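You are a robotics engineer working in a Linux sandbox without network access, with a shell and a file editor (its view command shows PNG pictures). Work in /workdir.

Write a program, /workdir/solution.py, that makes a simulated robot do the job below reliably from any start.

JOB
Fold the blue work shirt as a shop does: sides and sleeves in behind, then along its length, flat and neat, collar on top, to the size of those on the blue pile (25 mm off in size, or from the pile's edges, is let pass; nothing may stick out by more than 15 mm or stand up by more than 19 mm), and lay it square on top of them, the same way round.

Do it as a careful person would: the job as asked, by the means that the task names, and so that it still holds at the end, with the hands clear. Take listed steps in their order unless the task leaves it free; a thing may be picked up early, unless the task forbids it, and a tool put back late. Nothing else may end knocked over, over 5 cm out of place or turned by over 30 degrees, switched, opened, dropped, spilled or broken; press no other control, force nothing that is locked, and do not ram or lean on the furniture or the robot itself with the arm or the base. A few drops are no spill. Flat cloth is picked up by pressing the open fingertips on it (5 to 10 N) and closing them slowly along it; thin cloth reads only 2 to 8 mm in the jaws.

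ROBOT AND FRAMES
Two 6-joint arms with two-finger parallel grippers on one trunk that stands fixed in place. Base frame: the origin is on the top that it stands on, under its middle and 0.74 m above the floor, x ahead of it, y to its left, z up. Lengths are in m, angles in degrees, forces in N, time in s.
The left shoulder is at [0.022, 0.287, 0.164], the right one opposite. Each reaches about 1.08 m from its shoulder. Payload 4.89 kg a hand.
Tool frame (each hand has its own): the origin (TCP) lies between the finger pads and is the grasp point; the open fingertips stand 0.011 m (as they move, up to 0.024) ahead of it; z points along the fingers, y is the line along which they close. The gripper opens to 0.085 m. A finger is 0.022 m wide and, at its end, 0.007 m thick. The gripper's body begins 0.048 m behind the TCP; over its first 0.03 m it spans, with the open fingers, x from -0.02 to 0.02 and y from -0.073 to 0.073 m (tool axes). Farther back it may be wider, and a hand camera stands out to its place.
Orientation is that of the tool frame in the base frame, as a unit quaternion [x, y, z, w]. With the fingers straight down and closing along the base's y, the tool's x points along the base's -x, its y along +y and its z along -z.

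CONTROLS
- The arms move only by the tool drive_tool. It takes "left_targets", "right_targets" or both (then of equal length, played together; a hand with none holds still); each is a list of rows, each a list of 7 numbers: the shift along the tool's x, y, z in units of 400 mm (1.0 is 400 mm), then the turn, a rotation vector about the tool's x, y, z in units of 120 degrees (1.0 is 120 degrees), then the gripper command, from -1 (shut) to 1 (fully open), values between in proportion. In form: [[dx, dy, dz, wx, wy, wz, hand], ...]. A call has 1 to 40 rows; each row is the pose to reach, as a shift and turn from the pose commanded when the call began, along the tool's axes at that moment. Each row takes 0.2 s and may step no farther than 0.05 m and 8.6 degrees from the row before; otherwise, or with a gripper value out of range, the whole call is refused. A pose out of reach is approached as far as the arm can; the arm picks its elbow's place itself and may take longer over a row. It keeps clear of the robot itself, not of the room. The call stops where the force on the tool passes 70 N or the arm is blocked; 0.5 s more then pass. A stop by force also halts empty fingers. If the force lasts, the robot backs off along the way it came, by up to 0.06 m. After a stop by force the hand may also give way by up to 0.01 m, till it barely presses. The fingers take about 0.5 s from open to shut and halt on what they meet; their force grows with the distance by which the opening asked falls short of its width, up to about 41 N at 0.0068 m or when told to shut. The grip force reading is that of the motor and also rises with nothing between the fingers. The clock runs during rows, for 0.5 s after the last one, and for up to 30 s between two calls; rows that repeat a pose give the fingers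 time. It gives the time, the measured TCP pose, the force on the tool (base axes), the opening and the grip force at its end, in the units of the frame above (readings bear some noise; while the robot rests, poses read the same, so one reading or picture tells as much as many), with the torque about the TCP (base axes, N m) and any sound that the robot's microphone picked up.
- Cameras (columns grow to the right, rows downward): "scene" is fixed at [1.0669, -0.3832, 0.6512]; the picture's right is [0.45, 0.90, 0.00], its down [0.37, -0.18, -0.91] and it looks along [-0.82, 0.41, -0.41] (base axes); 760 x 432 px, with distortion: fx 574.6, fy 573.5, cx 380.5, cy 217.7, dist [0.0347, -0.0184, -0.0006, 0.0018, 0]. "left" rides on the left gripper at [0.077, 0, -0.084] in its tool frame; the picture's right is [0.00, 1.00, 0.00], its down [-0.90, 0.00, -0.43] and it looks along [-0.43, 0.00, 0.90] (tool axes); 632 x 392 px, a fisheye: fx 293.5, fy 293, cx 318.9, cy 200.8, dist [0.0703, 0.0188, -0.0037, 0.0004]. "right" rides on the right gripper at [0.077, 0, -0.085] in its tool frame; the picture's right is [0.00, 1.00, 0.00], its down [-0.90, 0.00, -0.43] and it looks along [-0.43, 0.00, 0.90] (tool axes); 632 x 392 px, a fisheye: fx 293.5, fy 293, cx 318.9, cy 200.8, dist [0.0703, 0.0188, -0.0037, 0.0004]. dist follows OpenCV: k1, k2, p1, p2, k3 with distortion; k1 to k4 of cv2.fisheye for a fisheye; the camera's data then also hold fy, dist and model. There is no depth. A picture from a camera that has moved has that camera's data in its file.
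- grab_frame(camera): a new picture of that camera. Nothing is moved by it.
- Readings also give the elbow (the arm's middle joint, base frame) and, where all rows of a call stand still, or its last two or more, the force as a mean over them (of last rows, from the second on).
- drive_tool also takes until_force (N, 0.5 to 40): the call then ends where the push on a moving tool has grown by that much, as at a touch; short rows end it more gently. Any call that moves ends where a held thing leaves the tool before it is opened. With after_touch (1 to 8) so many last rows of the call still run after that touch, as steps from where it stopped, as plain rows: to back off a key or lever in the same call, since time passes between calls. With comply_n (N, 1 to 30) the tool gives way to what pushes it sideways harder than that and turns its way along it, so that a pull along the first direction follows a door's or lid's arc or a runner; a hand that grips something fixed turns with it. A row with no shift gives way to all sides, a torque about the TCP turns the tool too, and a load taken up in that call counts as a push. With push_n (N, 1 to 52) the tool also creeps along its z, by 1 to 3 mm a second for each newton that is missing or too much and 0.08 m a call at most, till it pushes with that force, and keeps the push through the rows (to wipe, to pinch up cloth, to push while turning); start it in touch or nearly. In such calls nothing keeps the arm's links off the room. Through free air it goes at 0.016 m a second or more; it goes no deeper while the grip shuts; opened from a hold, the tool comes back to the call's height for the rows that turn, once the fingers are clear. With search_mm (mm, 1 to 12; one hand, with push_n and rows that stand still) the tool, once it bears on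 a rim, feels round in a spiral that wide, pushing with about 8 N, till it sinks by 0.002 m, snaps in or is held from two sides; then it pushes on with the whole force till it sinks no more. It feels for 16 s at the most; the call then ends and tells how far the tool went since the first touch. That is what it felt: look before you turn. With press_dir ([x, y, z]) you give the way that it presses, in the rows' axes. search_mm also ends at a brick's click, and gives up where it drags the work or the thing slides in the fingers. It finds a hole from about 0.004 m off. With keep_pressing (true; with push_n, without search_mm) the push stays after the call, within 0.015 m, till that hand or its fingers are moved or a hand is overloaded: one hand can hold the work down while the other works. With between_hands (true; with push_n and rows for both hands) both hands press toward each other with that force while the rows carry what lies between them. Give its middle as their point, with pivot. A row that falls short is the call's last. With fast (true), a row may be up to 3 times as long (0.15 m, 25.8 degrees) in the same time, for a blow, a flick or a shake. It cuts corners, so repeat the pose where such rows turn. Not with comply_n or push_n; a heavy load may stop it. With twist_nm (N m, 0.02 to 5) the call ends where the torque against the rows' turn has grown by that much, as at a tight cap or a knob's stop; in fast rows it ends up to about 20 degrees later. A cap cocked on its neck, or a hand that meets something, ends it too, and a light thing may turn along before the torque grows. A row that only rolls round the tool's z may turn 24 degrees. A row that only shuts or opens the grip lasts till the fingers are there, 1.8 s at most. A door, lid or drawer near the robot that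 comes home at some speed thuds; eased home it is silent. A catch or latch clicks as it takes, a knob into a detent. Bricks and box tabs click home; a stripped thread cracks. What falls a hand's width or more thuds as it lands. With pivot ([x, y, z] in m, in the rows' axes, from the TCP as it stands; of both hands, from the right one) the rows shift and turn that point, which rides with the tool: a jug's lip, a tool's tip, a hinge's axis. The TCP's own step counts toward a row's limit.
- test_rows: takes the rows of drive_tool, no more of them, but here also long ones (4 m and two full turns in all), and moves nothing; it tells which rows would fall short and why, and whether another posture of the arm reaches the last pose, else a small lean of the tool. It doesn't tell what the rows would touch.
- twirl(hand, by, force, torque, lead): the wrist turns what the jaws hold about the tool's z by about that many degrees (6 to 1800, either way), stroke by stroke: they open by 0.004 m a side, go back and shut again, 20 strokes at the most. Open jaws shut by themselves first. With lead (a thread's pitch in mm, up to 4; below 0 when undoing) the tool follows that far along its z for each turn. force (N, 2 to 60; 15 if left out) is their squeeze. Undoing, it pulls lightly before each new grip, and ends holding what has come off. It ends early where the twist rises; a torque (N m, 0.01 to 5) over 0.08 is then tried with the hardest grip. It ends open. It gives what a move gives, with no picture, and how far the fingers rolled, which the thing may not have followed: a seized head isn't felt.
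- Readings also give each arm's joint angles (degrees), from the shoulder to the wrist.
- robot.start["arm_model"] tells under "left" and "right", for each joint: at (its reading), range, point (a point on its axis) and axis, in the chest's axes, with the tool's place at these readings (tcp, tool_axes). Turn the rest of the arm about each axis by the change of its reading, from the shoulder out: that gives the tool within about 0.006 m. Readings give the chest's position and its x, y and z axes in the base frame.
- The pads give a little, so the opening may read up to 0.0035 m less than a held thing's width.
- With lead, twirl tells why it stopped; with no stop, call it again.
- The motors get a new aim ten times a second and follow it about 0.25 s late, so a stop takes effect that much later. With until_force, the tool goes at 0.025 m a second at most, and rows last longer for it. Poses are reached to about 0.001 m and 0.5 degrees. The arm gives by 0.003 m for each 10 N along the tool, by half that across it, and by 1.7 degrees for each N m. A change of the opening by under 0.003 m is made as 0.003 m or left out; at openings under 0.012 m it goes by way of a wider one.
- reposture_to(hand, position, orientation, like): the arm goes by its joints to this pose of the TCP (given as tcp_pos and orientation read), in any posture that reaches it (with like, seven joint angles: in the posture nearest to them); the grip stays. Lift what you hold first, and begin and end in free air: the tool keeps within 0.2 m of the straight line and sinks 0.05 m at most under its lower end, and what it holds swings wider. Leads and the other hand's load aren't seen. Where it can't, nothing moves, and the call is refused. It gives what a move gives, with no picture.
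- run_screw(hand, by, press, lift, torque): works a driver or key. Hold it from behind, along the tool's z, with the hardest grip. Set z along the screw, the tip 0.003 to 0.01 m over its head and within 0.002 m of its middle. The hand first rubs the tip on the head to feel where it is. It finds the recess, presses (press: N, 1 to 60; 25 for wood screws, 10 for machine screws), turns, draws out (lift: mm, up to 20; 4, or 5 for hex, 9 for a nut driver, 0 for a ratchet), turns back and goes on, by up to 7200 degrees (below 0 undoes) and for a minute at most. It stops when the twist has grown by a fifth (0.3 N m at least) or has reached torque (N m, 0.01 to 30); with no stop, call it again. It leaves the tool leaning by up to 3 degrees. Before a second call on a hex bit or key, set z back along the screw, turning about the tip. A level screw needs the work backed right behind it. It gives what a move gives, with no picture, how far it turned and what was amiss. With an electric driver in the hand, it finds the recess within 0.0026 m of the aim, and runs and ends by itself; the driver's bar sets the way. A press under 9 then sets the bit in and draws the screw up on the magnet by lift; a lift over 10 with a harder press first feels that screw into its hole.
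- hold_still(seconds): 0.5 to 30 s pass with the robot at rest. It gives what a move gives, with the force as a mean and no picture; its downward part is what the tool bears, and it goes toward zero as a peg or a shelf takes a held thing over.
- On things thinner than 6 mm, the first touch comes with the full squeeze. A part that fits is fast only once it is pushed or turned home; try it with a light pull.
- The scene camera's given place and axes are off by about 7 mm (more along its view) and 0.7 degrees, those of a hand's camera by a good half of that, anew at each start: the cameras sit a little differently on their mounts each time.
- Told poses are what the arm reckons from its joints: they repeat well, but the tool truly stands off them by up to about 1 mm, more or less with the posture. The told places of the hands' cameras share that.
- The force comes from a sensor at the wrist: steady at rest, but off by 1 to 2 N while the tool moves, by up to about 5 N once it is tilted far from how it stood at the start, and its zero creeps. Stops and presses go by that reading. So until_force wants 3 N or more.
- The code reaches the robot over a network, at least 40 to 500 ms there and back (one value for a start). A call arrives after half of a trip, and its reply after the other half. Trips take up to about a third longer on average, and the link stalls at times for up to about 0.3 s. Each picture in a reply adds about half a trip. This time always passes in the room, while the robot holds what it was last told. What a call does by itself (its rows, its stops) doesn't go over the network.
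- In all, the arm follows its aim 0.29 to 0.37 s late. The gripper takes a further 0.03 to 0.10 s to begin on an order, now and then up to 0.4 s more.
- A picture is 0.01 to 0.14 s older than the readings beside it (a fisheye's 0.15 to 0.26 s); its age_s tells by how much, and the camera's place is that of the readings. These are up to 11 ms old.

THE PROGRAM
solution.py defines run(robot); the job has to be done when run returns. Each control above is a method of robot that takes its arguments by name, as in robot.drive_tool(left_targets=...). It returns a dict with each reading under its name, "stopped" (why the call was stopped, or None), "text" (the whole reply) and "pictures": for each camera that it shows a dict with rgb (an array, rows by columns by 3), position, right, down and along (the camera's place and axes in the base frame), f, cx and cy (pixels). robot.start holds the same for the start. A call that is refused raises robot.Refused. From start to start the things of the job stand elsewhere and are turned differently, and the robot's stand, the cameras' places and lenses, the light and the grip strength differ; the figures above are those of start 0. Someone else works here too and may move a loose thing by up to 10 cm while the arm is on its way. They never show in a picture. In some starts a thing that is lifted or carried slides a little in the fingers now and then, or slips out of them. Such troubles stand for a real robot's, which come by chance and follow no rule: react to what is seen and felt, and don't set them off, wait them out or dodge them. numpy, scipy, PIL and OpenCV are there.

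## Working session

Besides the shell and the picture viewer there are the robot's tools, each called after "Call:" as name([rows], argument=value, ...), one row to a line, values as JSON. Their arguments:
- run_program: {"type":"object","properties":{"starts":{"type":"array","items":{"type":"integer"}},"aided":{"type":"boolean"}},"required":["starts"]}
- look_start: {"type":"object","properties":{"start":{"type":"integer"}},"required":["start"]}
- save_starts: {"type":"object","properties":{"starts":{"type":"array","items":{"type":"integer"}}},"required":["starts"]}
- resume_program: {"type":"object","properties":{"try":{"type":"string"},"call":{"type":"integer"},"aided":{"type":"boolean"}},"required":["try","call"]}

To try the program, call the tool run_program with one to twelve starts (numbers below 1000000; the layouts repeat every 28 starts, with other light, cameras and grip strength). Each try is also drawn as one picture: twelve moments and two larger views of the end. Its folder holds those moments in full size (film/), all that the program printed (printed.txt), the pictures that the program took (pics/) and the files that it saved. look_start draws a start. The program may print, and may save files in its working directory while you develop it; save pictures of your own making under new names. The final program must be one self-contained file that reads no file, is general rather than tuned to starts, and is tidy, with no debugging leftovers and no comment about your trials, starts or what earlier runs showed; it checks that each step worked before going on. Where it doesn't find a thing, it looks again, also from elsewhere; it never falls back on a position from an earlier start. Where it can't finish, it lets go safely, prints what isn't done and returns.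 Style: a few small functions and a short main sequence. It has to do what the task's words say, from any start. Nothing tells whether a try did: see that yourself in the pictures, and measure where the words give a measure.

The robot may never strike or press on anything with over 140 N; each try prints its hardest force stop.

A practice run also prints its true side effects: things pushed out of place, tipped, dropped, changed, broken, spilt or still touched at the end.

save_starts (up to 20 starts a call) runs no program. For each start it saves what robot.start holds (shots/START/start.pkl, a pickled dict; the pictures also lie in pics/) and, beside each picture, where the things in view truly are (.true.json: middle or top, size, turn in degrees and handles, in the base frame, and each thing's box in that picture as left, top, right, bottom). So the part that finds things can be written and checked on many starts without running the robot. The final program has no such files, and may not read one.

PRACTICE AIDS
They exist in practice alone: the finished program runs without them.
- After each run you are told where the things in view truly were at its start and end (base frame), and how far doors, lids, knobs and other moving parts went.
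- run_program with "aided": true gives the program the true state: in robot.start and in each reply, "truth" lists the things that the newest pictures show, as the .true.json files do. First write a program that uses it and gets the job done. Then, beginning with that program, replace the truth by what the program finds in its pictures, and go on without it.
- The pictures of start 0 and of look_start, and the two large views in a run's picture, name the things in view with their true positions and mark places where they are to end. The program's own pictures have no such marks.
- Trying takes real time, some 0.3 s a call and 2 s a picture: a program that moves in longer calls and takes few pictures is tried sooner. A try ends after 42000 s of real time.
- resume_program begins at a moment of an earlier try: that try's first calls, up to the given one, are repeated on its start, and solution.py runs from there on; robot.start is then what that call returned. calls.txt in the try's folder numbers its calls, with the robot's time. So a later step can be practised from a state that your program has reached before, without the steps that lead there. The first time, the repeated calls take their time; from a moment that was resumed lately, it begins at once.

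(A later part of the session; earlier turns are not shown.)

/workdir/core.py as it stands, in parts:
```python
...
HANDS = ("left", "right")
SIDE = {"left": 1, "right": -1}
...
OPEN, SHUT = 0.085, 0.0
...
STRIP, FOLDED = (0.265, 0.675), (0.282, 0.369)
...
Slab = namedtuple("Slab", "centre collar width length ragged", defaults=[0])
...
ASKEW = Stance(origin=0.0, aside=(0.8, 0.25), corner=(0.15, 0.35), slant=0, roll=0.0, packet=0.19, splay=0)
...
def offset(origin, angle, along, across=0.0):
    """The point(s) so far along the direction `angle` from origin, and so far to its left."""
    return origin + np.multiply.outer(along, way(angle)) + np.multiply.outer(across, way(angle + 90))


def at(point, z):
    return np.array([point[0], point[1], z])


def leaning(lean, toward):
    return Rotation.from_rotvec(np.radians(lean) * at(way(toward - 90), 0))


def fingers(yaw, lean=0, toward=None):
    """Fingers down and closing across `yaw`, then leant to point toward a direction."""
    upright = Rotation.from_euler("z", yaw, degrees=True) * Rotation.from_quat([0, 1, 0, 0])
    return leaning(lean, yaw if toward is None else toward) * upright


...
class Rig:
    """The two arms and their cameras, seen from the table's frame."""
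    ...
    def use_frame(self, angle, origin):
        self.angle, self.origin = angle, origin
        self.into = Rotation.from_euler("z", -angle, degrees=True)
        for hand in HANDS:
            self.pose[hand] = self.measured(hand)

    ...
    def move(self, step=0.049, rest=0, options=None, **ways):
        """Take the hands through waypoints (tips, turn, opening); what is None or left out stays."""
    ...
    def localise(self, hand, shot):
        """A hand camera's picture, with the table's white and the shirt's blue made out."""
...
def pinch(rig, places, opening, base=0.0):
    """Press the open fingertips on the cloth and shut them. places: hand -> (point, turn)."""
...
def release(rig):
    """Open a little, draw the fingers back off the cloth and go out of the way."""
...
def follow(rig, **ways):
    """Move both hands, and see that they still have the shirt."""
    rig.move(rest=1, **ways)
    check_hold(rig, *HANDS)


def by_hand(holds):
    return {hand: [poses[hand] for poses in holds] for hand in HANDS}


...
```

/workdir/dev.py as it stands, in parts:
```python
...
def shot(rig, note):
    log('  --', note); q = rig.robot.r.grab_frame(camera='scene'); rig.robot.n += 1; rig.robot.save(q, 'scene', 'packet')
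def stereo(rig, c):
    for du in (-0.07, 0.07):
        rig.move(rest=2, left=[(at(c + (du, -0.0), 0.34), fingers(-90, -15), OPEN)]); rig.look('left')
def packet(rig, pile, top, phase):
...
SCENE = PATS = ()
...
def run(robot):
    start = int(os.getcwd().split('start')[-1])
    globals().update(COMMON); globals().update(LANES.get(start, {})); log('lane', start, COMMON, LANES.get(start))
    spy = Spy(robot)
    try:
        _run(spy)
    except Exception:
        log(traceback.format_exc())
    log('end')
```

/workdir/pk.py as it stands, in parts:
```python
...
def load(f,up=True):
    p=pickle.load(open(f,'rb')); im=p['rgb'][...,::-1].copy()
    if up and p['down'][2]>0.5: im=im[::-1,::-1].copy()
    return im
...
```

View /workdir/v/b.png

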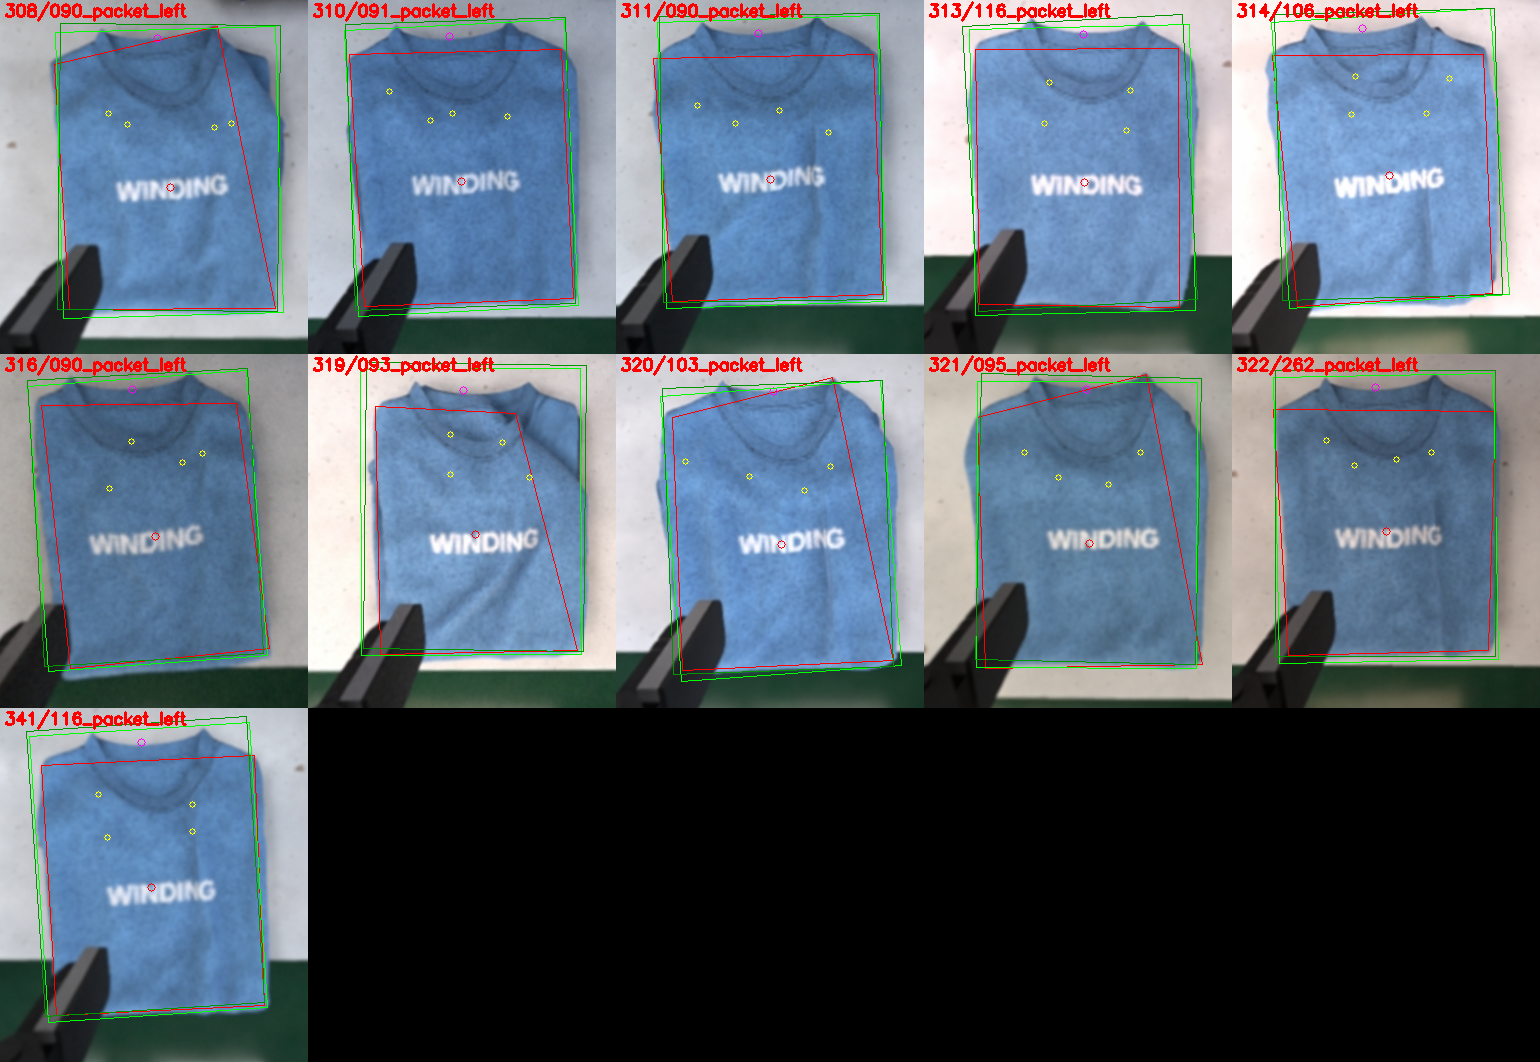

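```bash
cd /workdir && for d in runs/033*; do echo == $d; grep -v "^      truth" $d/log.txt | grep -E "find_pile|parking|Trouble|stopped|force|reach" | tail -5| cut -c1-100; done; cat fakes.py | head -60; for r in 021 022 023 025 026 028; do python sm.py $r 2>/dev/null | grep -E "^0|over|jaw .*pat" | cut -c1-220; done
```

```text
== runs/033_start22
    find_pile Slab(centre=array([0.461, 0.23 ]), collar=np.float64(89.0), width=0.282, length=0.369,
    find_pile Slab(centre=array([0.942, 0.234]), collar=np.float64(90.0), width=0.282, length=0.369,
    find_pile Slab(centre=array([0.942, 0.234]), collar=np.float64(90.0), width=0.282, length=0.369,
    find_pile Slab(centre=array([0.888, 0.231]), collar=np.float64(90.0), width=0.282, length=0.369,
    find_pile Slab(centre=array([0.465, 0.225]), collar=np.float64(90.0), width=0.282, length=0.369,
== runs/033_start302
    find_pile Slab(centre=array([0.467, 0.227]), collar=np.float64(89.0), width=0.282, length=0.369,
    find_pile Slab(centre=array([0.948, 0.231]), collar=np.float64(90.0), width=0.282, length=0.369,
    find_pile Slab(centre=array([0.948, 0.234]), collar=np.float64(90.0), width=0.282, length=0.369,
    find_pile Slab(centre=array([0.894, 0.228]), collar=np.float64(90.5), width=0.282, length=0.369,
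    find_pile Slab(centre=array([0.471, 0.228]), collar=np.float64(90.5), width=0.282, length=0.369,
== runs/033_start316
parking [0.955      0.21563636]
    find_pile Slab(centre=array([0.717, 0.216]), collar=np.float64(89.5), width=0.282, length=0.369,
    find_pile Slab(centre=array([0.954, 0.219]), collar=np.float64(90.0), width=0.282, length=0.369,
    find_pile Slab(centre=array([0.954, 0.219]), collar=np.float64(90.0), width=0.282, length=0.369,
    find_pile Slab(centre=array([0.712, 0.216]), collar=np.float64(91.5), width=0.282, length=0.369,
== runs/033_start319
parking [0.955      0.22956842]
    find_pile Slab(centre=array([0.768, 0.23 ]), collar=np.float64(98.0), width=0.282, length=0.369,
    find_pile Slab(centre=array([0.96 , 0.234]), collar=np.float64(90.0), width=0.282, length=0.369,
    find_pile Slab(centre=array([0.96 , 0.234]), collar=np.float64(90.0), width=0.282, length=0.369,
    find_pile Slab(centre=array([0.769, 0.227]), collar=np.float64(99.5), width=0.282, length=0.369,
== runs/033_start320
    find_pile Slab(centre=array([0.872, 0.183]), collar=np.float64(92.5), width=0.282, length=0.369,
    find_pile Slab(centre=array([0.957, 0.189]), collar=np.float64(90.0), width=0.282, length=0.369,
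    find_pile Slab(centre=array([0.957, 0.189]), collar=np.float64(90.0), width=0.282, length=0.369,
    find_pile Slab(centre=array([1.155, 0.243]), collar=np.float64(90.0), width=0.282, length=0.369,
    find_pile Slab(centre=array([1.073, 0.249]), collar=np.float64(92.5), width=0.282, length=0.369,
== runs/033_start330
    find_pile Slab(centre=array([0.461, 0.236]), collar=np.float64(88.0), width=0.282, length=0.369,
    find_pile Slab(centre=array([0.939, 0.24 ]), collar=np.float64(90.0), width=0.282, length=0.369,
    find_pile Slab(centre=array([0.942, 0.24 ]), collar=np.float64(90.0), width=0.282, length=0.369,
    find_pile Slab(centre=array([0.888, 0.237]), collar=np.float64(90.0), width=0.282, length=0.369,
    find_pile Slab(centre=array([0.462, 0.234]), collar=np.float64(90.0), width=0.282, length=0.369,
== runs/033_start5
    find_pile Slab(centre=array([0.867, 0.141]), collar=np.float64(90.5), width=0.282, length=0.369,
    find_pile Slab(centre=array([0.957, 0.141]), collar=np.float64(90.0), width=0.282, length=0.369,
    find_pile Slab(centre=array([0.957, 0.141]), collar=np.float64(90.0), width=0.282, length=0.369,
    find_pile Slab(centre=array([1.162, 0.212]), collar=np.float64(87.5), width=0.282, length=0.369,
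    find_pile Slab(centre=array([1.082, 0.233]), collar=np.float64(88.0), width=0.282, length=0.369,
== runs/033_start50
    find_pile Slab(centre=array([0.461, 0.227]), collar=np.float64(89.0), width=0.282, length=0.369,
    find_pile Slab(centre=array([0.936, 0.231]), collar=np.float64(90.0), width=0.282, length=0.369,
    find_pile Slab(centre=array([0.936, 0.231]), collar=np.float64(90.0), width=0.282, length=0.369,
    find_pile Slab(centre=array([0.879, 0.228]), collar=np.float64(90.5), width=0.282, length=0.369,
    find_pile Slab(centre=array([0.462, 0.228]), collar=np.float64(90.5), width=0.282, length=0.369,
== runs/033_start89
    find_pile Slab(centre=array([0.858, 0.141]), collar=np.float64(90.0), width=0.282, length=0.369,
    find_pile Slab(centre=array([0.946, 0.122]), collar=np.float64(87.5), width=0.282, length=0.369,
    find_pile Slab(centre=array([0.946, 0.122]), collar=np.float64(87.5), width=0.282, length=0.369,
    find_pile Slab(centre=array([1.131, 0.207]), collar=np.float64(90.0), width=0.282, length=0.369,
    find_pile Slab(centre=array([1.05 , 0.225]), collar=np.float64(90.0), width=0.282, length=0.369,
import numpy as np,inspect
def patch(c,m,S):
    B=m.angle>70
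    class P:
        def __init__(s,pos): s.position=pos
    def look(rig,hand):
        t,R,_=rig.pose[hand]; return P(t+R.apply([0.077,0,-0.1]))
    c.Rig.look=look
    c.find_edge=lambda p:(m.angle,c.at(c.way(m.angle-90)*m.d,0))
    def find_pile(p,*a):
        for f in inspect.stack():
            if f.function=='slide_pile' and 'goal' in f.frame.f_locals: S['pile']=f.frame.f_locals['goal']
        return S['pile']
    c.find_pile=find_pile
    H=list(getattr(c,'HOLDS',[])); LEN=list(getattr(c,'LENS',[0.48]))
    c.find_hold=lambda p,pile:(np.array(H[0][0]),)+H.pop(0)[1:] if H else (np.array([0.61,0.28] if B else [0.2,0.2]),'right',True)
    c.find_table_end=lambda p:1.4
    def find_tip(p,holder):
        S['n']+=1; k=(S['n']-1)//2; r=holder+[0.03,0.03,-(LEN[k] if k<len(LEN) else 0.75)]-p.position; return r/np.linalg.norm(r)
    c.find_tip=find_tip
    sh=[None]*3*getattr(c,'NOSH',0)
    c.find_shoulder=lambda p,pile:sh.pop() if sh else (np.array([0.44,0.12]),-20) if B else (np.array([0.57,0.11]),-44)
    fl=[((np.array([0.14,0.06]),np.array([0.7,0.06])),False)]*getattr(c,'FLIPS',0)
    c.find_flat=lambda p,pile:fl.pop() if fl else ((np.array([0.12,0.1]),np.array([0.7,0.1])),True)
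    def slab(u0,u1): return c.Slab(np.array([(u0+u1)/2,0.17]),0,0.28,u1-u0)
    def find_folded(p,pile,collar):
        L=[f.frame.f_locals['size'][1] for f in inspect.stack(0) if f.function=='seek_folded'][0]
        return slab(0.095,0.785) if L>0.5 else slab(0.03+B*c.SQUARE.roll,0.395+B*c.SQUARE.roll) if collar==0 else c.Slab(np.array([c.SQUARE.packet if B else 0.19,S['pile'].centre[1]]),90,0.285,0.365)
    c.find_folded=find_folded
    oh=[0.04]*getattr(c,'OVER',0)
    c.find_overhang=lambda *a:oh.pop() if oh else 0.005
021_start196 wall 3757 tip 0.50 | tip 0.76 | sh 0.60 0.11 | flat True | 
   F 0.200 0.240 88.966 0.311 0.362 0.010 top 0.041 | jaw 0.0126 0.0081 | (pre-pat top 0.083) | over 0.034 top 0.077
021_start197 wall 1819 tip 0.59 | tip 0.70 | sh 0.60 0.18 | flat None | flat None | flat None
021_start198 wall 3289 tip 0.49 | tip 0.72 | sh 0.53 0.11 | flat True | 
   F 0.194 0.244 89.700 0.285 0.364 0.014 top 0.037 | jaw 0.0119 0.0105 | (pre-pat top 0.083) | over 0.028 top 0.076
021_start199 wall 3284 tip 0.49 | tip 0.74 | sh 0.56 0.08 | flat True | 
   F 0.191 0.220 92.318 0.285 0.362 0.006 top 0.043 | jaw 0.0056 0.0088 | jaw 0.0088 | jaw 0.0144 0.0088 | (pre-pat top 0.09) | over 0.040 top 0.079
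021_start202 wall 3830 tip 0.58 | tip 0.72 | sh 0.56 0.08 | flat False | flat False | flat True | 
   F 0.207 0.230 88.383 0.299 0.358 0.014 top 0.042 | jaw 0.0095 0.0084 | (pre-pat top 0.081) | over 0.028 top 0.072
021_start207 wall 1931 tip 0.55 | tip 0.71 | tip 0.71 | sh 0.57 0.12 | flat None | flat None | flat None
022_start224 wall 2810 tip 0.49 | tip 0.77 | sh 0.56 0.12 | flat True | 
   F 0.198 0.243 89.119 0.280 0.362 0.005 top 0.037 | jaw 0.0101 0.0079 | (pre-pat top 0.09) | over 0.014 top 0.073
022_start225 wall 2829 tip 0.49 | tip 0.76 | sh 0.57 0.10 | flat True | 
   F 0.197 0.238 89.889 0.291 0.375 0.006 top 0.039 | jaw 0.0092 0.0076 | (pre-pat top 0.098) | over 0.018 top 0.078
022_start228 wall 2882 tip 0.50 | tip 0.77 | sh 0.56 0.08 | flat True | 
   F 0.200 0.265 89.225 0.279 0.375 0.007 top 0.041 | jaw 0.0125 0.0075 | (pre-pat top 0.095) | over 0.010 top 0.075
022_start231 wall 2940 tip 0.48 | tip 0.75 | sh 0.56 0.11 | flat True | 
   F 0.182 0.244 92.398 0.272 0.382 0.005 top 0.037 | jaw 0.0105 0.0096 | (pre-pat top 0.083) | over 0.007 top 0.072
022_start233 wall 4538 tip 0.57 | tip 0.69 | sh None | sh None | sh None | tip 0.48 | tip 0.73 | tip 0.73 | sh None | sh None | sh None | tip 0.72 | sh 0.64 0.16 | tip 0.65 | tip 0.67 | sh 0.56 0.10 | flat True | 
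022_start234 wall 3125 tip 0.48 | tip 0.71 | tip 0.74 | sh None | sh None | sh None | tip 0.71 | sh None | sh None | sh None | tip 0.55 | tip 0.66 | tip 0.68 | sh None | sh None | sh None
023_start266 wall 5965 tip 0.49 | tip 0.74 | sh 0.50 0.19 | flat True | 
   F 0.195 0.229 93.266 0.274 0.367 0.010 top 0.038 | jaw 0.0108 0.0085 | over 0.004 top 0.088 | tip 0.46 | tip 0.60 | tip 0.63 | tip 0.66 | tip 0.57 | tip 0.68 | sh None | sh None | sh None | tip 0.44 | tip 0.70 | tip 0
023_start267 wall 4422 tip 0.49 | tip 0.73 | sh 0.57 0.11 | flat True | 
   F 0.193 0.211 90.238 0.273 0.375 0.006 top 0.042 | tip 0.56 | tip 0.71 | sh None | sh None | sh None | tip 0.68 | STOP 120 spread>take_diagonal>hand_over t 341.4 wall 43stopped in row 13 (left hand): the arm was block
023_start268 wall 4205 tip 0.49 | tip 0.73 | sh 0.57 0.11 | flat True | 
   F 0.434 0.160 0.155 0.256 0.669 0.009 top 0.025 | tip 0.60 | tip 0.67 | tip 0.70 | tip 0.73 | sh None | sh None | sh None | tip 0.68 | STOP 106 spread>take_diagonal>hand_over t 276.2 wall 40stopped in row 12 (left han
023_start270 wall 3568 tip 0.49 | tip 0.74 | sh 0.51 0.05 | flat True | 
   F 0.201 0.251 86.633 0.286 0.361 0.008 top 0.04 | jaw 0.0116 0.0072 | (pre-pat top 0.04) | (pre-pat top 0.086) | (pre-pat top 0.086) | (pre-pat top 0.077) | (pre-pat top 0.078) | (pre-pat top 0.078) | over 0.018 top 0
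023_start271 wall 3806 tip 0.48 | tip 0.73 | sh 0.57 0.09 | flat True | 
   F 0.191 0.222 89.199 0.285 0.374 0.003 top 0.041 | jaw 0.0099 0.0083 | (pre-pat top 0.041) | (pre-pat top 0.086) | (pre-pat top 0.086) | (pre-pat top 0.073) | (pre-pat top 0.072) | (pre-pat top 0.072) | hook a move fe
023_start272 wall 3290 tip 0.50 | tip 0.72 | sh 0.55 0.12 | flat True | 
023_start274 wall 6396 tip 0.58 | tip 0.71 | sh 0.51 0.07 | flat False | flat False | flat True | 
   F 0.194 0.226 90.516 0.283 0.376 0.008 top 0.041 | jaw 0.0108 0.0069 | (pre-pat top 0.041) | (pre-pat top 0.087) | (pre-pat top 0.087) | (pre-pat top 0.075) | (pre-pat top 0.075) | (pre-pat top 0.075) | over 0.072 top
023_start275 wall 3679 tip 0.49 | tip 0.76 | sh 0.54 0.10 | flat True | 
   F 0.194 0.257 89.741 0.289 0.377 0.003 top 0.044 | jaw 0.01 0.0084 | (pre-pat top 0.044) | (pre-pat top 0.09) | (pre-pat top 0.09) | (pre-pat top 0.074) | (pre-pat top 0.072) | (pre-pat top 0.072) | over 0.009 top 0.0
023_start278 wall 3722 tip 0.50 | tip 0.77 | sh 0.56 0.09 | flat True | 
   F 0.189 0.236 93.202 0.280 0.373 0.006 top 0.035 | jaw 0.0104 0.0081 | (pre-pat top 0.035) | (pre-pat top 0.081) | (pre-pat top 0.081) | (pre-pat top 0.072) | (pre-pat top 0.072) | (pre-pat top 0.072) | over 0.012 top
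028_start285 wall 4365 tip 0.50 | tip 0.75 | sh None | sh None | sh 0.30 0.18 | flat True | 
028_start292 wall 5412 tip 0.50 | tip 0.74 | sh None | sh None | sh None | tip 0.54 | tip 0.74 | sh 0.36 0.10 | flat True | 
   F 0.169 0.238 88.605 0.285 0.365 0.006 top 0.037 | jaw 0.0084 0.0077 | (pre-pat top 0.088) | (pre-pat top 0.088) | (pre-pat top 0.088) | (pre-pat top 0.074) | over 0.010 top 0.074
028_start294 wall 5238 tip 0.48 | tip 0.73 | sh 0.56 0.09 | flat False | flat False | flat True | 
   F 0.186 0.233 89.721 0.271 0.384 0.006 top 0.046 | jaw 0.0108 0.0069 | over 0.012 top 0.082 | STOP 117 spread>take_diagonal>pick_up t 346.8 wall 5130stopped in row 18 (right hand): the held thing left the tool; the co
028_start295 wall 7202 tip 0.48 | tip 0.76 | sh 0.57 0.06 | flat True | 
   F 0.179 0.208 91.418 0.282 0.391 0.010 top 0.042 | jaw 0.0116 0.0096 | (pre-pat top 0.042) | (pre-pat top 0.083) | (pre-pat top 0.083) | (pre-pat top 0.076) | over 0.011 top 0.076
028_start296 wall 6021 tip 0.50 | tip 0.75 | sh 0.56 0.07 | flat True | 
   F 0.191 0.214 90.880 0.277 0.364 0.007 top 0.042 | jaw 0.0089 0.0079 | (pre-pat top 0.042) | (pre-pat top 0.088) | (pre-pat top 0.088) | (pre-pat top 0.078) | over 0.009 top 0.078
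028_start297 wall 4215 tip 0.49 | tip 0.75 | sh 0.55 0.10 | flat True | 
   F 0.188 0.219 90.883 0.281 0.379 0.005 top 0.037 | jaw 0.0133 0.0083 | (pre-pat top 0.037) | (pre-pat top 0.083) | (pre-pat top 0.083) | (pre-pat top 0.074) | over 0.009 top 0.074
028_start300 wall 3926 tip 0.49 | tip 0.74 | sh 0.54 0.09 | flat True | 
   F 0.192 0.242 92.393 0.269 0.374 0.005 top 0.038 | jaw 0.0088 0.0088 | (pre-pat top 0.038) | (pre-pat top 0.08) | (pre-pat top 0.08) | (pre-pat top 0.074) | over 0.010 top 0.074
028_start301 wall 4174 tip 0.59 | tip 0.73 | sh 0.52 0.07 | flat True | 
   F 0.196 0.243 91.367 0.274 0.367 0.006 top 0.038 | jaw 0.0125 0.0082 | (pre-pat top 0.038) | (pre-pat top 0.084) | (pre-pat top 0.084) | (pre-pat top 0.073) | over 0.007 top 0.073
028_start302 wall 5519 tip 0.59 | tip 0.73 | sh 0.53 0.06 | flat False | flat False | flat True | 
   F 0.203 0.228 89.276 0.290 0.368 0.007 top 0.041 | jaw 0.007 0.0074 | jaw 0.0074 | jaw 0.009 0.0074 | (pre-pat top 0.041) | (pre-pat top 0.086) | (pre-pat top 0.086) | (pre-pat top 0.081) | over 0.024 top 0.081
028_start304 wall 4267 tip 0.48 | tip 0.72 | sh 0.55 0.13 | flat True | 
   F 0.192 0.276 89.643 0.282 0.382 0.005 top 0.037 | jaw 0.0109 0.0109 | (pre-pat top 0.037) | (pre-pat top 0.081) | (pre-pat top 0.081) | (pre-pat top 0.072) | over 0.010 top 0.072
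028_start305 wall 6367 tip 0.59 | tip 0.70 | tip 0.69 | tip 0.69 | sh None | sh None | sh None | tip 0.75 | tip 0.63 | tip 0.69 | tip 0.71 | tip 0.74 | sh 0.54 0.05 | flat False | flat True | 
   F 0.201 0.210 89.131 0.281 0.363 0.006 top 0.039 | jaw 0.0084 0.0076 | (pre-pat top 0.039) | (pre-pat top 0.08) | (pre-pat top 0.08) | (pre-pat top 0.076) | over 0.012 top 0.076
028_start307 wall 4908 tip 0.59 | tip 0.66 | tip 0.69 | tip 0.69 | sh 0.55 0.08 | flat True | 
   F 0.192 0.253 91.899 0.261 0.374 0.009 top 0.037 | jaw 0.0109 0.0081 | (pre-pat top 0.037) | (pre-pat top 0.085) | (pre-pat top 0.085) | (pre-pat top 0.071) | over 0.005 top 0.071
```

```bash
cd /workdir && sed -i "s/f.function=='slide_pile' and/f.function=='push_pile' and/" fakes.py; python mock.py 22 11 5 2>&1 | grep -E "pile|^start" | cut -c1-150; sed -n '/^63 /,/^90 /p' runs/032_start319/log.txt | cut -c1-220; for d in runs/032* runs/028*; do echo -n "${d: -3} "; grep -B2 "find_folded" $d/log.txt | tail -3 | grep -E "truth|find" | cut -c12-130 | tr '\n' ' '; echo; done; ls x*.py; cat x2.py | head -40
```

```text
start 22 calls 74 time 242 {'survey>call': 5, 'survey>seek': 2, 'seek_pile>seek': 1, 'slide_pile>seek_pile': 3, 'slide_pile>push_pile': 30, 'fold>spre
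start 11 calls 74 time 242 {'survey>call': 4, 'survey>seek': 2, 'seek_pile>seek': 1, 'slide_pile>seek_pile': 3, 'slide_pile>push_pile': 30, 'fold>spre
NEAR slide_pile:565>push_pile:544>call:110 {'own left upper-w2': (0.016, 8)} of 8
start 5 calls 96 time 312 {'survey>call': 5, 'survey>seek': 2, 'seek_pile>seek': 2, 'slide_pile>seek_pile': 4, 'slide_pile>push_pile': 92, 'fold>sprea
63 seek_folded>seek t 180.7 wall 2177 | l [0.279, 0.297, 0.548] w0.0851 F[1.1, 0.1, -0.3] | r [0.052, 0.081, 0.36] w0.0851 F[0.4, -0.1, -0.8] 
64 look left seek_folded>seek False
      truth [[0.18, 0.341, 0.003], [0.237, 0.297, 0.002], [0.152, 0.297, 0.015], [0.267, 0.284, 0.024], [0.181, 0.406, 0.002]] top 0.037
    find_folded Slab(centre=array([0.194, 0.231]), collar=np.float64(88.70344910041102), width=np.float64(0.27251036797560163), length=np.float64(0.3733427165577336), ragged=np.float64(0.00925395285113062))
65 stack>slide_pile>seek_pile>seek t 184.0 wall 2180 | l [0.749, 0.3, 0.55] w0.0851 F[0.2, 0.5, -0.6] | r [0.052, 0.081, 0.36] w0.0851 F[0.3, 0.1, -0.3] 
66 look left stack>slide_pile>seek_pile>seek False
      truth [[0.18, 0.341, 0.003], [0.237, 0.297, 0.002], [0.152, 0.297, 0.015], [0.267, 0.284, 0.024], [0.181, 0.406, 0.002]] top 0.037
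    find_pile Slab(centre=array([0.96 , 0.237]), collar=np.float64(90.0), width=0.282, length=0.369, ragged=0)
67 stack>slide_pile t 188.5 wall 2184 | l [1.134, 0.238, 0.061] w0.0851 F[0.5, 0.8, -0.6] | r [0.052, 0.081, 0.36] w0.0851 F[0.1, 0.0, -0.4] 
68 stack>slide_pile t 191.2 wall 2187 | l [1.134, 0.239, 0.018] w0.0851 F[0.3, -0.1, -0.5] | r [0.052, 0.081, 0.36] w0.0851 F[0.5, 0.1, -0.4] 
69 stack>slide_pile t 209.7 wall 2221 | l [0.692, 0.23, 0.017] w0.0851 F[2.8, 0.4, 0.3] | r [0.052, 0.081, 0.36] w0.0851 F[0.4, 0.0, -0.5] 
70 stack>slide_pile t 211.5 wall 2223 | l [0.717, 0.229, 0.207] w0.0851 F[0.7, 0.7, -0.5] | r [0.052, 0.081, 0.36] w0.0851 F[0.4, 0.0, -0.4] 
71 stack>slide_pile>seek_pile>seek t 214.7 wall 2225 | l [0.542, 0.299, 0.551] w0.0851 F[0.7, 0.0, -0.8] | r [0.052, 0.081, 0.36] w0.0851 F[0.6, -0.1, -0.1] 
72 look left stack>slide_pile>seek_pile>seek False
      truth [[0.18, 0.341, 0.003], [0.237, 0.297, 0.002], [0.152, 0.297, 0.015], [0.267, 0.284, 0.024], [0.181, 0.406, 0.002]] top 0.037
    find_pile Slab(centre=array([0.537, 0.231]), collar=np.float64(90.0), width=0.282, length=0.369, ragged=0)
73 stack>feel_top t 218.4 wall 2230 | l [0.538, 0.231, 0.123] w0.0405 F[0.8, 0.9, -0.3] | r [0.052, 0.081, 0.36] w0.0851 F[0.6, 0.2, -0.5] 
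74 stack>feel_top t 221.9 wall 2234 | l [0.538, 0.231, 0.061] w0.0405 F[0.6, 0.4, -0.3] | r [0.052, 0.08, 0.36] w0.0851 F[0.6, 0.1, 0.0] stopped in row 14 (left hand): the force on the tool changed by as much as was aske
75 stack>feel_top t 223.5 wall 2236 | l [0.537, 0.231, 0.222] w0.0405 F[0.6, 0.5, -1.0] | r [0.052, 0.081, 0.36] w0.0851 F[0.5, 0.2, -0.3] 
    feel_top 0.03901180948190519
76 stack>lay_on_pile>lay_on_pile>pinch t 227.7 wall 2260 | l [0.307, 0.267, 0.023] w0.0692 F[0.8, 1.5, 7.0] | r [0.302, 0.069, 0.022] w0.0695 F[-0.9, 1.1, 5.2] 
77 stack>lay_on_pile>lay_on_pile>pinch t 230.5 wall 2353 | l [0.308, 0.267, 0.034] w0.0065 F[-2.2, -2.2, 8.6] | r [0.304, 0.069, 0.032] w0.0065 F[-1.4, 1.3, 9.0] 
78 stack>lay_on_pile>lay_on_pile t 232.6 wall 2419 | l [0.307, 0.268, 0.119] w0.0395 F[0.8, 0.6, -0.7] | r [0.304, 0.068, 0.032] w0.0065 F[-1.6, 0.4, 9.1] 
79 stack>lay_on_pile>lay_on_pile>pinch t 234.9 wall 2495 | l [0.307, 0.229, 0.022] w0.0695 F[1.8, 0.5, 12.0] | r [0.304, 0.068, 0.032] w0.0065 F[-1.2, 1.3, 8.6] 
80 stack>lay_on_pile>lay_on_pile>pinch t 238.6 wall 2642 | l [0.307, 0.229, 0.034] w0.0123 F[-2.1, -0.1, 10.7] | r [0.304, 0.068, 0.032] w0.0065 F[-1.1, 1.1, 9.0] 
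81 stack>lay_on_pile>lay_on_pile>follow t 244.0 wall 2866 | l [0.625, 0.235, 0.076] w0.012 F[2.3, -1.3, 3.5] | r [0.626, 0.07, 0.077] w0.0061 F[1.1, 2.5, 3.0] 
82 stack>lay_on_pile>lay_on_pile>release t 249.4 wall 2946 | l [0.498, 0.299, 0.548] w0.0851 F[0.6, 0.2, -0.6] | r [0.049, 0.083, 0.357] w0.0851 F[0.8, 0.2, 0.3] 
83 packet t 251.6 wall 2948 | l [0.467, 0.228, 0.348] w0.0851 F[-0.3, 0.8, 0.5] | r [0.049, 0.083, 0.358] w0.0851 F[0.8, 0.1, 0.1] 
84 look left packet False
      truth [[0.505, 0.337, 0.041], [0.571, 0.327, 0.052], [0.507, 0.285, 0.062], [0.608, 0.283, 0.07], [0.522, 0.395, 0.045]] top 0.085 corners [[0.586, 0.361, 0.065], [0.408, 0.375, 0.054], [0.413, 0.059, 0.057], [0.66
85 packet t 253.7 wall 2950 | l [0.607, 0.228, 0.351] w0.0851 F[0.1, 0.9, -0.6] | r [0.049, 0.083, 0.358] w0.0851 F[1.1, 0.4, 0.0] 
86 look left packet False
      truth [[0.505, 0.337, 0.041], [0.571, 0.327, 0.052], [0.507, 0.285, 0.062], [0.608, 0.283, 0.07], [0.522, 0.395, 0.045]] top 0.085 corners [[0.586, 0.361, 0.065], [0.408, 0.375, 0.054], [0.413, 0.059, 0.057], [0.66
87 stack>pat_flat>pat_flat t 256.9 wall 2953 | l [0.652, 0.096, 0.16] w0.05 F[0.5, 1.2, -0.7] | r [0.049, 0.083, 0.358] w0.0851 F[0.9, -0.1, -0.1] 
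88 stack>pat_flat>pat_flat t 265.7 wall 3098 | l [0.508, 0.27, 0.097] w0.05 F[1.1, 0.1, -0.1] | r [0.049, 0.083, 0.358] w0.0851 F[0.8, 0.3, 0.1] 
89 stack>pat_flat>pat_flat t 273.6 wall 3218 | l [0.422, 0.095, 0.121] w0.05 F[0.8, 0.3, -1.0] | r [0.049, 0.083, 0.358] w0.0851 F[1.1, 0.2, -0.2] 
90 packet t 277.0 wall 3222 | l [0.467, 0.227, 0.351] w0.0851 F[0.6, 0.2, -0.7] | r [0.049, 0.083, 0.358] w0.0851 F[0.6, -0.1, 0.0] 
308  [[0.185, 0.319, 0.001], [0.269, 0.292, 0.002], [0.139, 0.309, 0.021], [0.257, 0.303, 0.012], [0.19, 0.426, 0.002]] top lded Slab(centre=array([0.197, 0.256]), collar=np.float64(89.32405819501936), width=np.float64(0.27899828047547437), le 
310  [[0.169, 0.279, 0.001], [0.243, 0.291, 0.002], [0.147, 0.288, 0.024], [0.189, 0.295, 0.009], [0.177, 0.399, 0.002]] to lded Slab(centre=array([0.196, 0.23 ]), collar=np.float64(91.13316881114477), width=np.float64(0.2752011007552687), len 
311  [[0.184, 0.261, 0.001], [0.262, 0.248, 0.001], [0.148, 0.264, 0.024], [0.214, 0.28, 0.005], [0.186, 0.387, 0.002]] top lded Slab(centre=array([0.196, 0.218]), collar=np.float64(90.74751798180625), width=np.float64(0.2791132412724252), len 
313  [[0.146, 0.276, 0.004], [0.222, 0.274, 0.003], [0.111, 0.224, 0.023], [0.224, 0.221, 0.01], [0.156, 0.348, 0.002]] top lded Slab(centre=array([0.168, 0.182]), collar=np.float64(92.22118778209332), width=np.float64(0.2798368219434614), len 
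314  [[0.164, 0.34, 0.003], [0.264, 0.34, 0.003], [0.136, 0.293, 0.024], [0.232, 0.295, 0.012], [0.158, 0.413, 0.002]] top  lded Slab(centre=array([0.184, 0.235]), collar=np.float64(91.04199920099995), width=np.float64(0.28097243264199395), le 
316  [[0.17, 0.321, 0.004], [0.24, 0.294, 0.002], [0.126, 0.263, 0.017], [0.225, 0.292, 0.011], [0.162, 0.392, 0.002]] top  lded Slab(centre=array([0.178, 0.22 ]), collar=np.float64(92.80595747644426), width=np.float64(0.2630368486474555), len 
319  [[0.18, 0.341, 0.003], [0.237, 0.297, 0.002], [0.152, 0.297, 0.015], [0.267, 0.284, 0.024], [0.181, 0.406, 0.002]] top lded Slab(centre=array([0.194, 0.231]), collar=np.float64(88.70344910041102), width=np.float64(0.27251036797560163), le 
320  [[0.097, 0.296, 0.006], [0.226, 0.278, 0.002], [0.117, 0.259, 0.013], [0.201, 0.237, 0.008], [0.164, 0.364, 0.002]] to lded Slab(centre=array([0.164, 0.206]), collar=np.float64(91.83680874510598), width=np.float64(0.2909290937924066), len 
321  [[0.153, 0.354, 0.002], [0.278, 0.353, 0.002], [0.159, 0.321, 0.018], [0.234, 0.314, 0.008], [0.213, 0.439, 0.002]] to lded Slab(centre=array([0.206, 0.269]), collar=np.float64(88.08920526641701), width=np.float64(0.2878437298031552), len 
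322  [[0.187, 0.279, 0.002], [0.25, 0.29, 0.005], [0.149, 0.284, 0.019], [0.224, 0.286, 0.004], [0.19, 0.39, 0.003]] top 0. lded Slab(centre=array([0.201, 0.221]), collar=np.float64(89.43092664121755), width=np.float64(0.2745263766420607), len 
330  [[0.191, 0.306, 0.001], [0.246, 0.266, 0.001], [0.147, 0.296, 0.018], [0.243, 0.293, 0.008], [0.209, 0.4, 0.002]] top  lded Slab(centre=array([0.2 , 0.24]), collar=np.float64(88.45767688372712), width=np.float64(0.2795335839635169), lengt 
341  [[0.128, 0.274, 0.002], [0.206, 0.244, 0.002], [0.098, 0.214, 0.023], [0.214, 0.219, 0.011], [0.145, 0.343, 0.002]] to lded Slab(centre=array([0.164, 0.175]), collar=np.float64(93.73303846550117), width=np.float64(0.27535060747258), lengt 
285  [[0.138, 0.298, 0.007], [0.237, 0.252, 0.002], [0.11, 0.237, 0.019], [0.222, 0.232, 0.008], [0.171, 0.36, 0.002]] top  lded Slab(centre=array([0.176, 0.188]), collar=np.float64(89.22071461647123), width=np.float64(0.28297433992603493), le 
292  [[0.144, 0.342, 0.005], [0.233, 0.313, 0.002], [0.11, 0.281, 0.017], [0.221, 0.278, 0.007], [0.176, 0.39, 0.002]] top  lded Slab(centre=array([0.169, 0.238]), collar=np.float64(88.60494709719957), width=np.float64(0.28487672099626626), le 
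294  [[0.168, 0.305, 0.002], [0.201, 0.283, 0.002], [0.136, 0.307, 0.007], [0.249, 0.266, 0.008], [0.174, 0.421, 0.002]] to lded Slab(centre=array([0.186, 0.233]), collar=np.float64(89.72113018506076), width=np.float64(0.2707560815592851), len 
295  [[0.121, 0.282, 0.001], [0.246, 0.258, 0.002], [0.134, 0.257, 0.012], [0.229, 0.275, 0.001], [0.169, 0.385, 0.002]] to lded Slab(centre=array([0.179, 0.208]), collar=np.float64(91.41759636857843), width=np.float64(0.2820098283264826), len 
296  [[0.144, 0.245, 0.001], [0.258, 0.228, 0.001], [0.146, 0.262, 0.025], [0.2, 0.271, 0.013], [0.176, 0.379, 0.002]] top  lded Slab(centre=array([0.191, 0.214]), collar=np.float64(90.87963272568058), width=np.float64(0.2767504202888501), len 
297  [[0.154, 0.306, 0.002], [0.282, 0.304, 0.002], [0.144, 0.277, 0.017], [0.251, 0.267, 0.011], [0.18, 0.389, 0.002]] top lded Slab(centre=array([0.188, 0.219]), collar=np.float64(90.88344572124325), width=np.float64(0.28114083300838455), le 
300  [[0.182, 0.346, 0.008], [0.251, 0.347, 0.002], [0.146, 0.298, 0.016], [0.24, 0.309, 0.007], [0.174, 0.417, 0.002]] top lded Slab(centre=array([0.192, 0.242]), collar=np.float64(92.39277514045092), width=np.float64(0.2690173895367627), len 
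301  [[0.184, 0.317, 0.002], [0.264, 0.293, 0.004], [0.141, 0.296, 0.023], [0.228, 0.304, 0.008], [0.188, 0.407, 0.002]] to lded Slab(centre=array([0.196, 0.243]), collar=np.float64(91.36698175033182), width=np.float64(0.27395668491251235), le 
302  [[0.134, 0.319, 0.003], [0.286, 0.265, 0.003], [0.186, 0.309, 0.005], [0.215, 0.264, 0.01], [0.178, 0.403, 0.002]] top lded Slab(centre=array([0.203, 0.228]), collar=np.float64(89.27618630650319), width=np.float64(0.28997248843149037), le 
304  [[0.132, 0.364, 0.002], [0.293, 0.361, 0.002], [0.143, 0.329, 0.015], [0.243, 0.325, 0.007], [0.205, 0.453, 0.002]] to lded Slab(centre=array([0.192, 0.276]), collar=np.float64(89.64295632891026), width=np.float64(0.2824805852988046), len 
305  [[0.138, 0.302, 0.005], [0.247, 0.279, 0.004], [0.159, 0.266, 0.017], [0.238, 0.255, 0.018], [0.188, 0.379, 0.002]] to lded Slab(centre=array([0.201, 0.21 ]), collar=np.float64(89.13144524566), width=np.float64(0.2812417275207204), length 
307  [[0.183, 0.338, 0.002], [0.275, 0.329, 0.002], [0.128, 0.308, 0.018], [0.279, 0.307, 0.022], [0.166, 0.427, 0.002]] to lded Slab(centre=array([0.192, 0.253]), collar=np.float64(91.89865784830607), width=np.float64(0.2613951361356772), len 
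x1.py
x2.py
x3.py

def _run(robot):
    rig = Rig(robot); survey(rig); home = seek_pile(rig, 0.6, 0.45)
    for park, z, lean, step in TESTS:
        log('TEST', park, z, lean, step)
        pile = slide_pile(rig, np.array([park, rig.pile.centre[1]]), 90)
        u, w = pile.centre[0] + pile.width / 2 + 0.035, pile.centre[1]
        while (rig.within_reach('left', np.array([u, w, z]), fingers(0, lean)) * fingers(0, lean).inv()).magnitude() > 1e-6: lean += 2
        log('lean', lean)
        rig.move(left=[((u, w, 0.2), fingers(0, lean), OPEN), ((u, w, 0.05),), ((u, w, z),)], step=[0.049, 0.049, 0.01])
        for k in range(1, 8):
            rig.move(step=step, rest=2, left=[((u - 0.02 * k, w, z),)])
            if k in (1, 2, 3, 5): rig.look('left'); rig.move(left=[((u - 0.02 * k, w, z),)])
        rig.move(step=0.02, left=[((0.8, w, z), fingers(0, 8)), ((0.83, w, 0.015),)])
        rig.move(left=[((0.83, w, 0.2),)])
        seek_pile(rig, 0.65)
COMMON = dict(SCENE=())
LANES = {22: dict(TESTS=[(0.955, 0.005, 8, 0.02), (0.955, 0.005, 8, 0.005)]),
         50: dict(TESTS=[(0.94, 0.005, 0, 0.02), (0.94, 0.005, 8, 0.02)]),
         78: dict(TESTS=[(0.955, 0.009, 8, 0.02), (0.925, 0.007, 0, 0.02)]),
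         20: dict(TESTS=[(0.955, 0.009, 0, 0.02), (0.955, 0.012, 0, 0.02)]),
         21: dict(TESTS=[(0.955, 0.009, 0, 0.02), (0.955, 0.006, 0, 0.02)])}
```

```bash
cd /workdir && cp core.py core_v9.py && cat > x4.py <<'E'

def variant(rig, pile, packet, top, again=None, gath=0.022, inset=0.0, twist=0, lift=0.06, opening=0.068):
    along, gathered = {"right": 0.03, "left": 0.225}, {"right": 0.021, "left": 0.022}
    ins = {"right": 0, "left": 0}
    def hold(part, z, lean, overshoot=False):
        centre = packet.centre + (pile.centre - packet.centre) * (part, min(1, part / 0.15))
        collar = packet.collar + part * (pile.collar - packet.collar)
        poses = {}
        for hand, lag, apart in (("left", 0.014, 5), ("right", 0.005, 5 + rig.stance.splay / 4)):
            place = offset(centre, collar, along[hand] + 0.004 * SIDE[hand] * (z > 0) - packet.length / 2,
                           0.026 + ins[hand] - packet.width / 2 + part * (gathered[hand] - overshoot * lag))
            poses[hand] = at(place, z), leaning(lean, collar + 90) * fingers(collar - 90 - 90 * SIDE[hand] + (hand == 'left') * (part > 0.1) * twist, apart)
        return poses
    if again:
        along["left"], gathered["left"], ins["left"] = again, gath, inset
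        tips = rig.tips("left")
        rig.move(step=[0.008, 0.03], left=[(tips + (0, 0, 0.006), None, 0.04), (at(tips, 0.1),)])
        shot(rig, 'opened')
        pinch(rig, {"left": hold(0, 0, 7)["left"]}, opening)
    shot(rig, 'pinched')
    path = [(0.02, 0.04, 7), (0.15, top + lift, 20), (0.8, top + lift, 20), (0.94, top + 0.04, 20), (1, top + 0.02, 20)]
    H = [hold(*pose, overshoot=True) for pose in path] + [hold(1, top + 0.016, 20)]
    for part in (H[:2], H[2:3], H[3:]):
        follow(rig, step=0.022, **by_hand(part)); shot(rig, 'carry')
    release(rig)
    shot(rig, 'released')
    stereo(rig, pile.centre)

def _run(robot):
    rig = Rig(robot)
    src = pickle.load(open(SRC, 'rb')); src['rgb'] = cv2.imdecode(src['rgb'], 1)
    rig.localise('left', src)
    rig.pose = {h: (None, None, SHUT) for h in HANDS}
    rig.use_frame(*src['frame']); rig.stance = ASKEW; rig.table_end = 1.2
    variant(rig, PILE_, PACKET_, 0.039, **VAR)
SRC = '/workdir/runs/032_start319/072_stack_left.pkl'
PILE_ = Slab(np.array([0.537, 0.231]), 90, *FOLDED)
PACKET_ = Slab(np.array([0.194, 0.231]), 88.7, 0.2725, 0.3733)
COMMON = dict(SCENE=())
LANES = {}
E
sed -i "s/start = int(os.getcwd().split('start')\[-1\])/start = int(re.findall(r'start(\\\\d+)', os.getcwd() + 'start0')[0])/" dev.py; grep -n "start = " dev.py; (cat core.py dev.py x4.py; echo "VAR = dict()") > solution.py; python -c "import solution"
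```

```text
104:    start = int(re.findall(r'start(\d+)', os.getcwd() + 'start0')[0])
```

Call:
resume_program(try="032_start319", call=77, aided=true)

```text
start 319: the program ran to its end; ended at 249 s after 13 calls; force stops 0; side effects: shirt pile was pushed out of place; picture: runs/034_start319/film.png
truly, at the start (base frame, m): blue work shirt middle [0.354, -0.043, 0.045], its own corners (two of the hem, then the upper outer ends) [[0.345, -0.051, 0.055], [0.426, -0.092, 0.002], [0.361, -0.069, 0.001], [0.436, 0.052, 0.001]], the middle of its top edge [0.383, -0.018, 0.004], 13% lying open; folded blue work shirt middle [0.726, 0.349, 0.029], turned 53.0 degrees; folded blue work shirt middle [0.722, 0.352, 0.009], turned 50.0 degrees
truly, at the end (base frame, m): blue work shirt middle [0.581, 0.169, 0.052], its own corners (two of the hem, then the upper outer ends) [[0.46, 0.229, 0.041], [0.532, 0.289, 0.041], [0.5, 0.2, 0.056], [0.58, 0.278, 0.056]], the middle of its top edge [0.431, 0.288, 0.041], 28% lying open; folded blue work shirt middle [0.562, 0.19, 0.029], turned 45.0 degrees; folded blue work shirt middle [0.561, 0.198, 0.009], turned 44.0 degrees
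```

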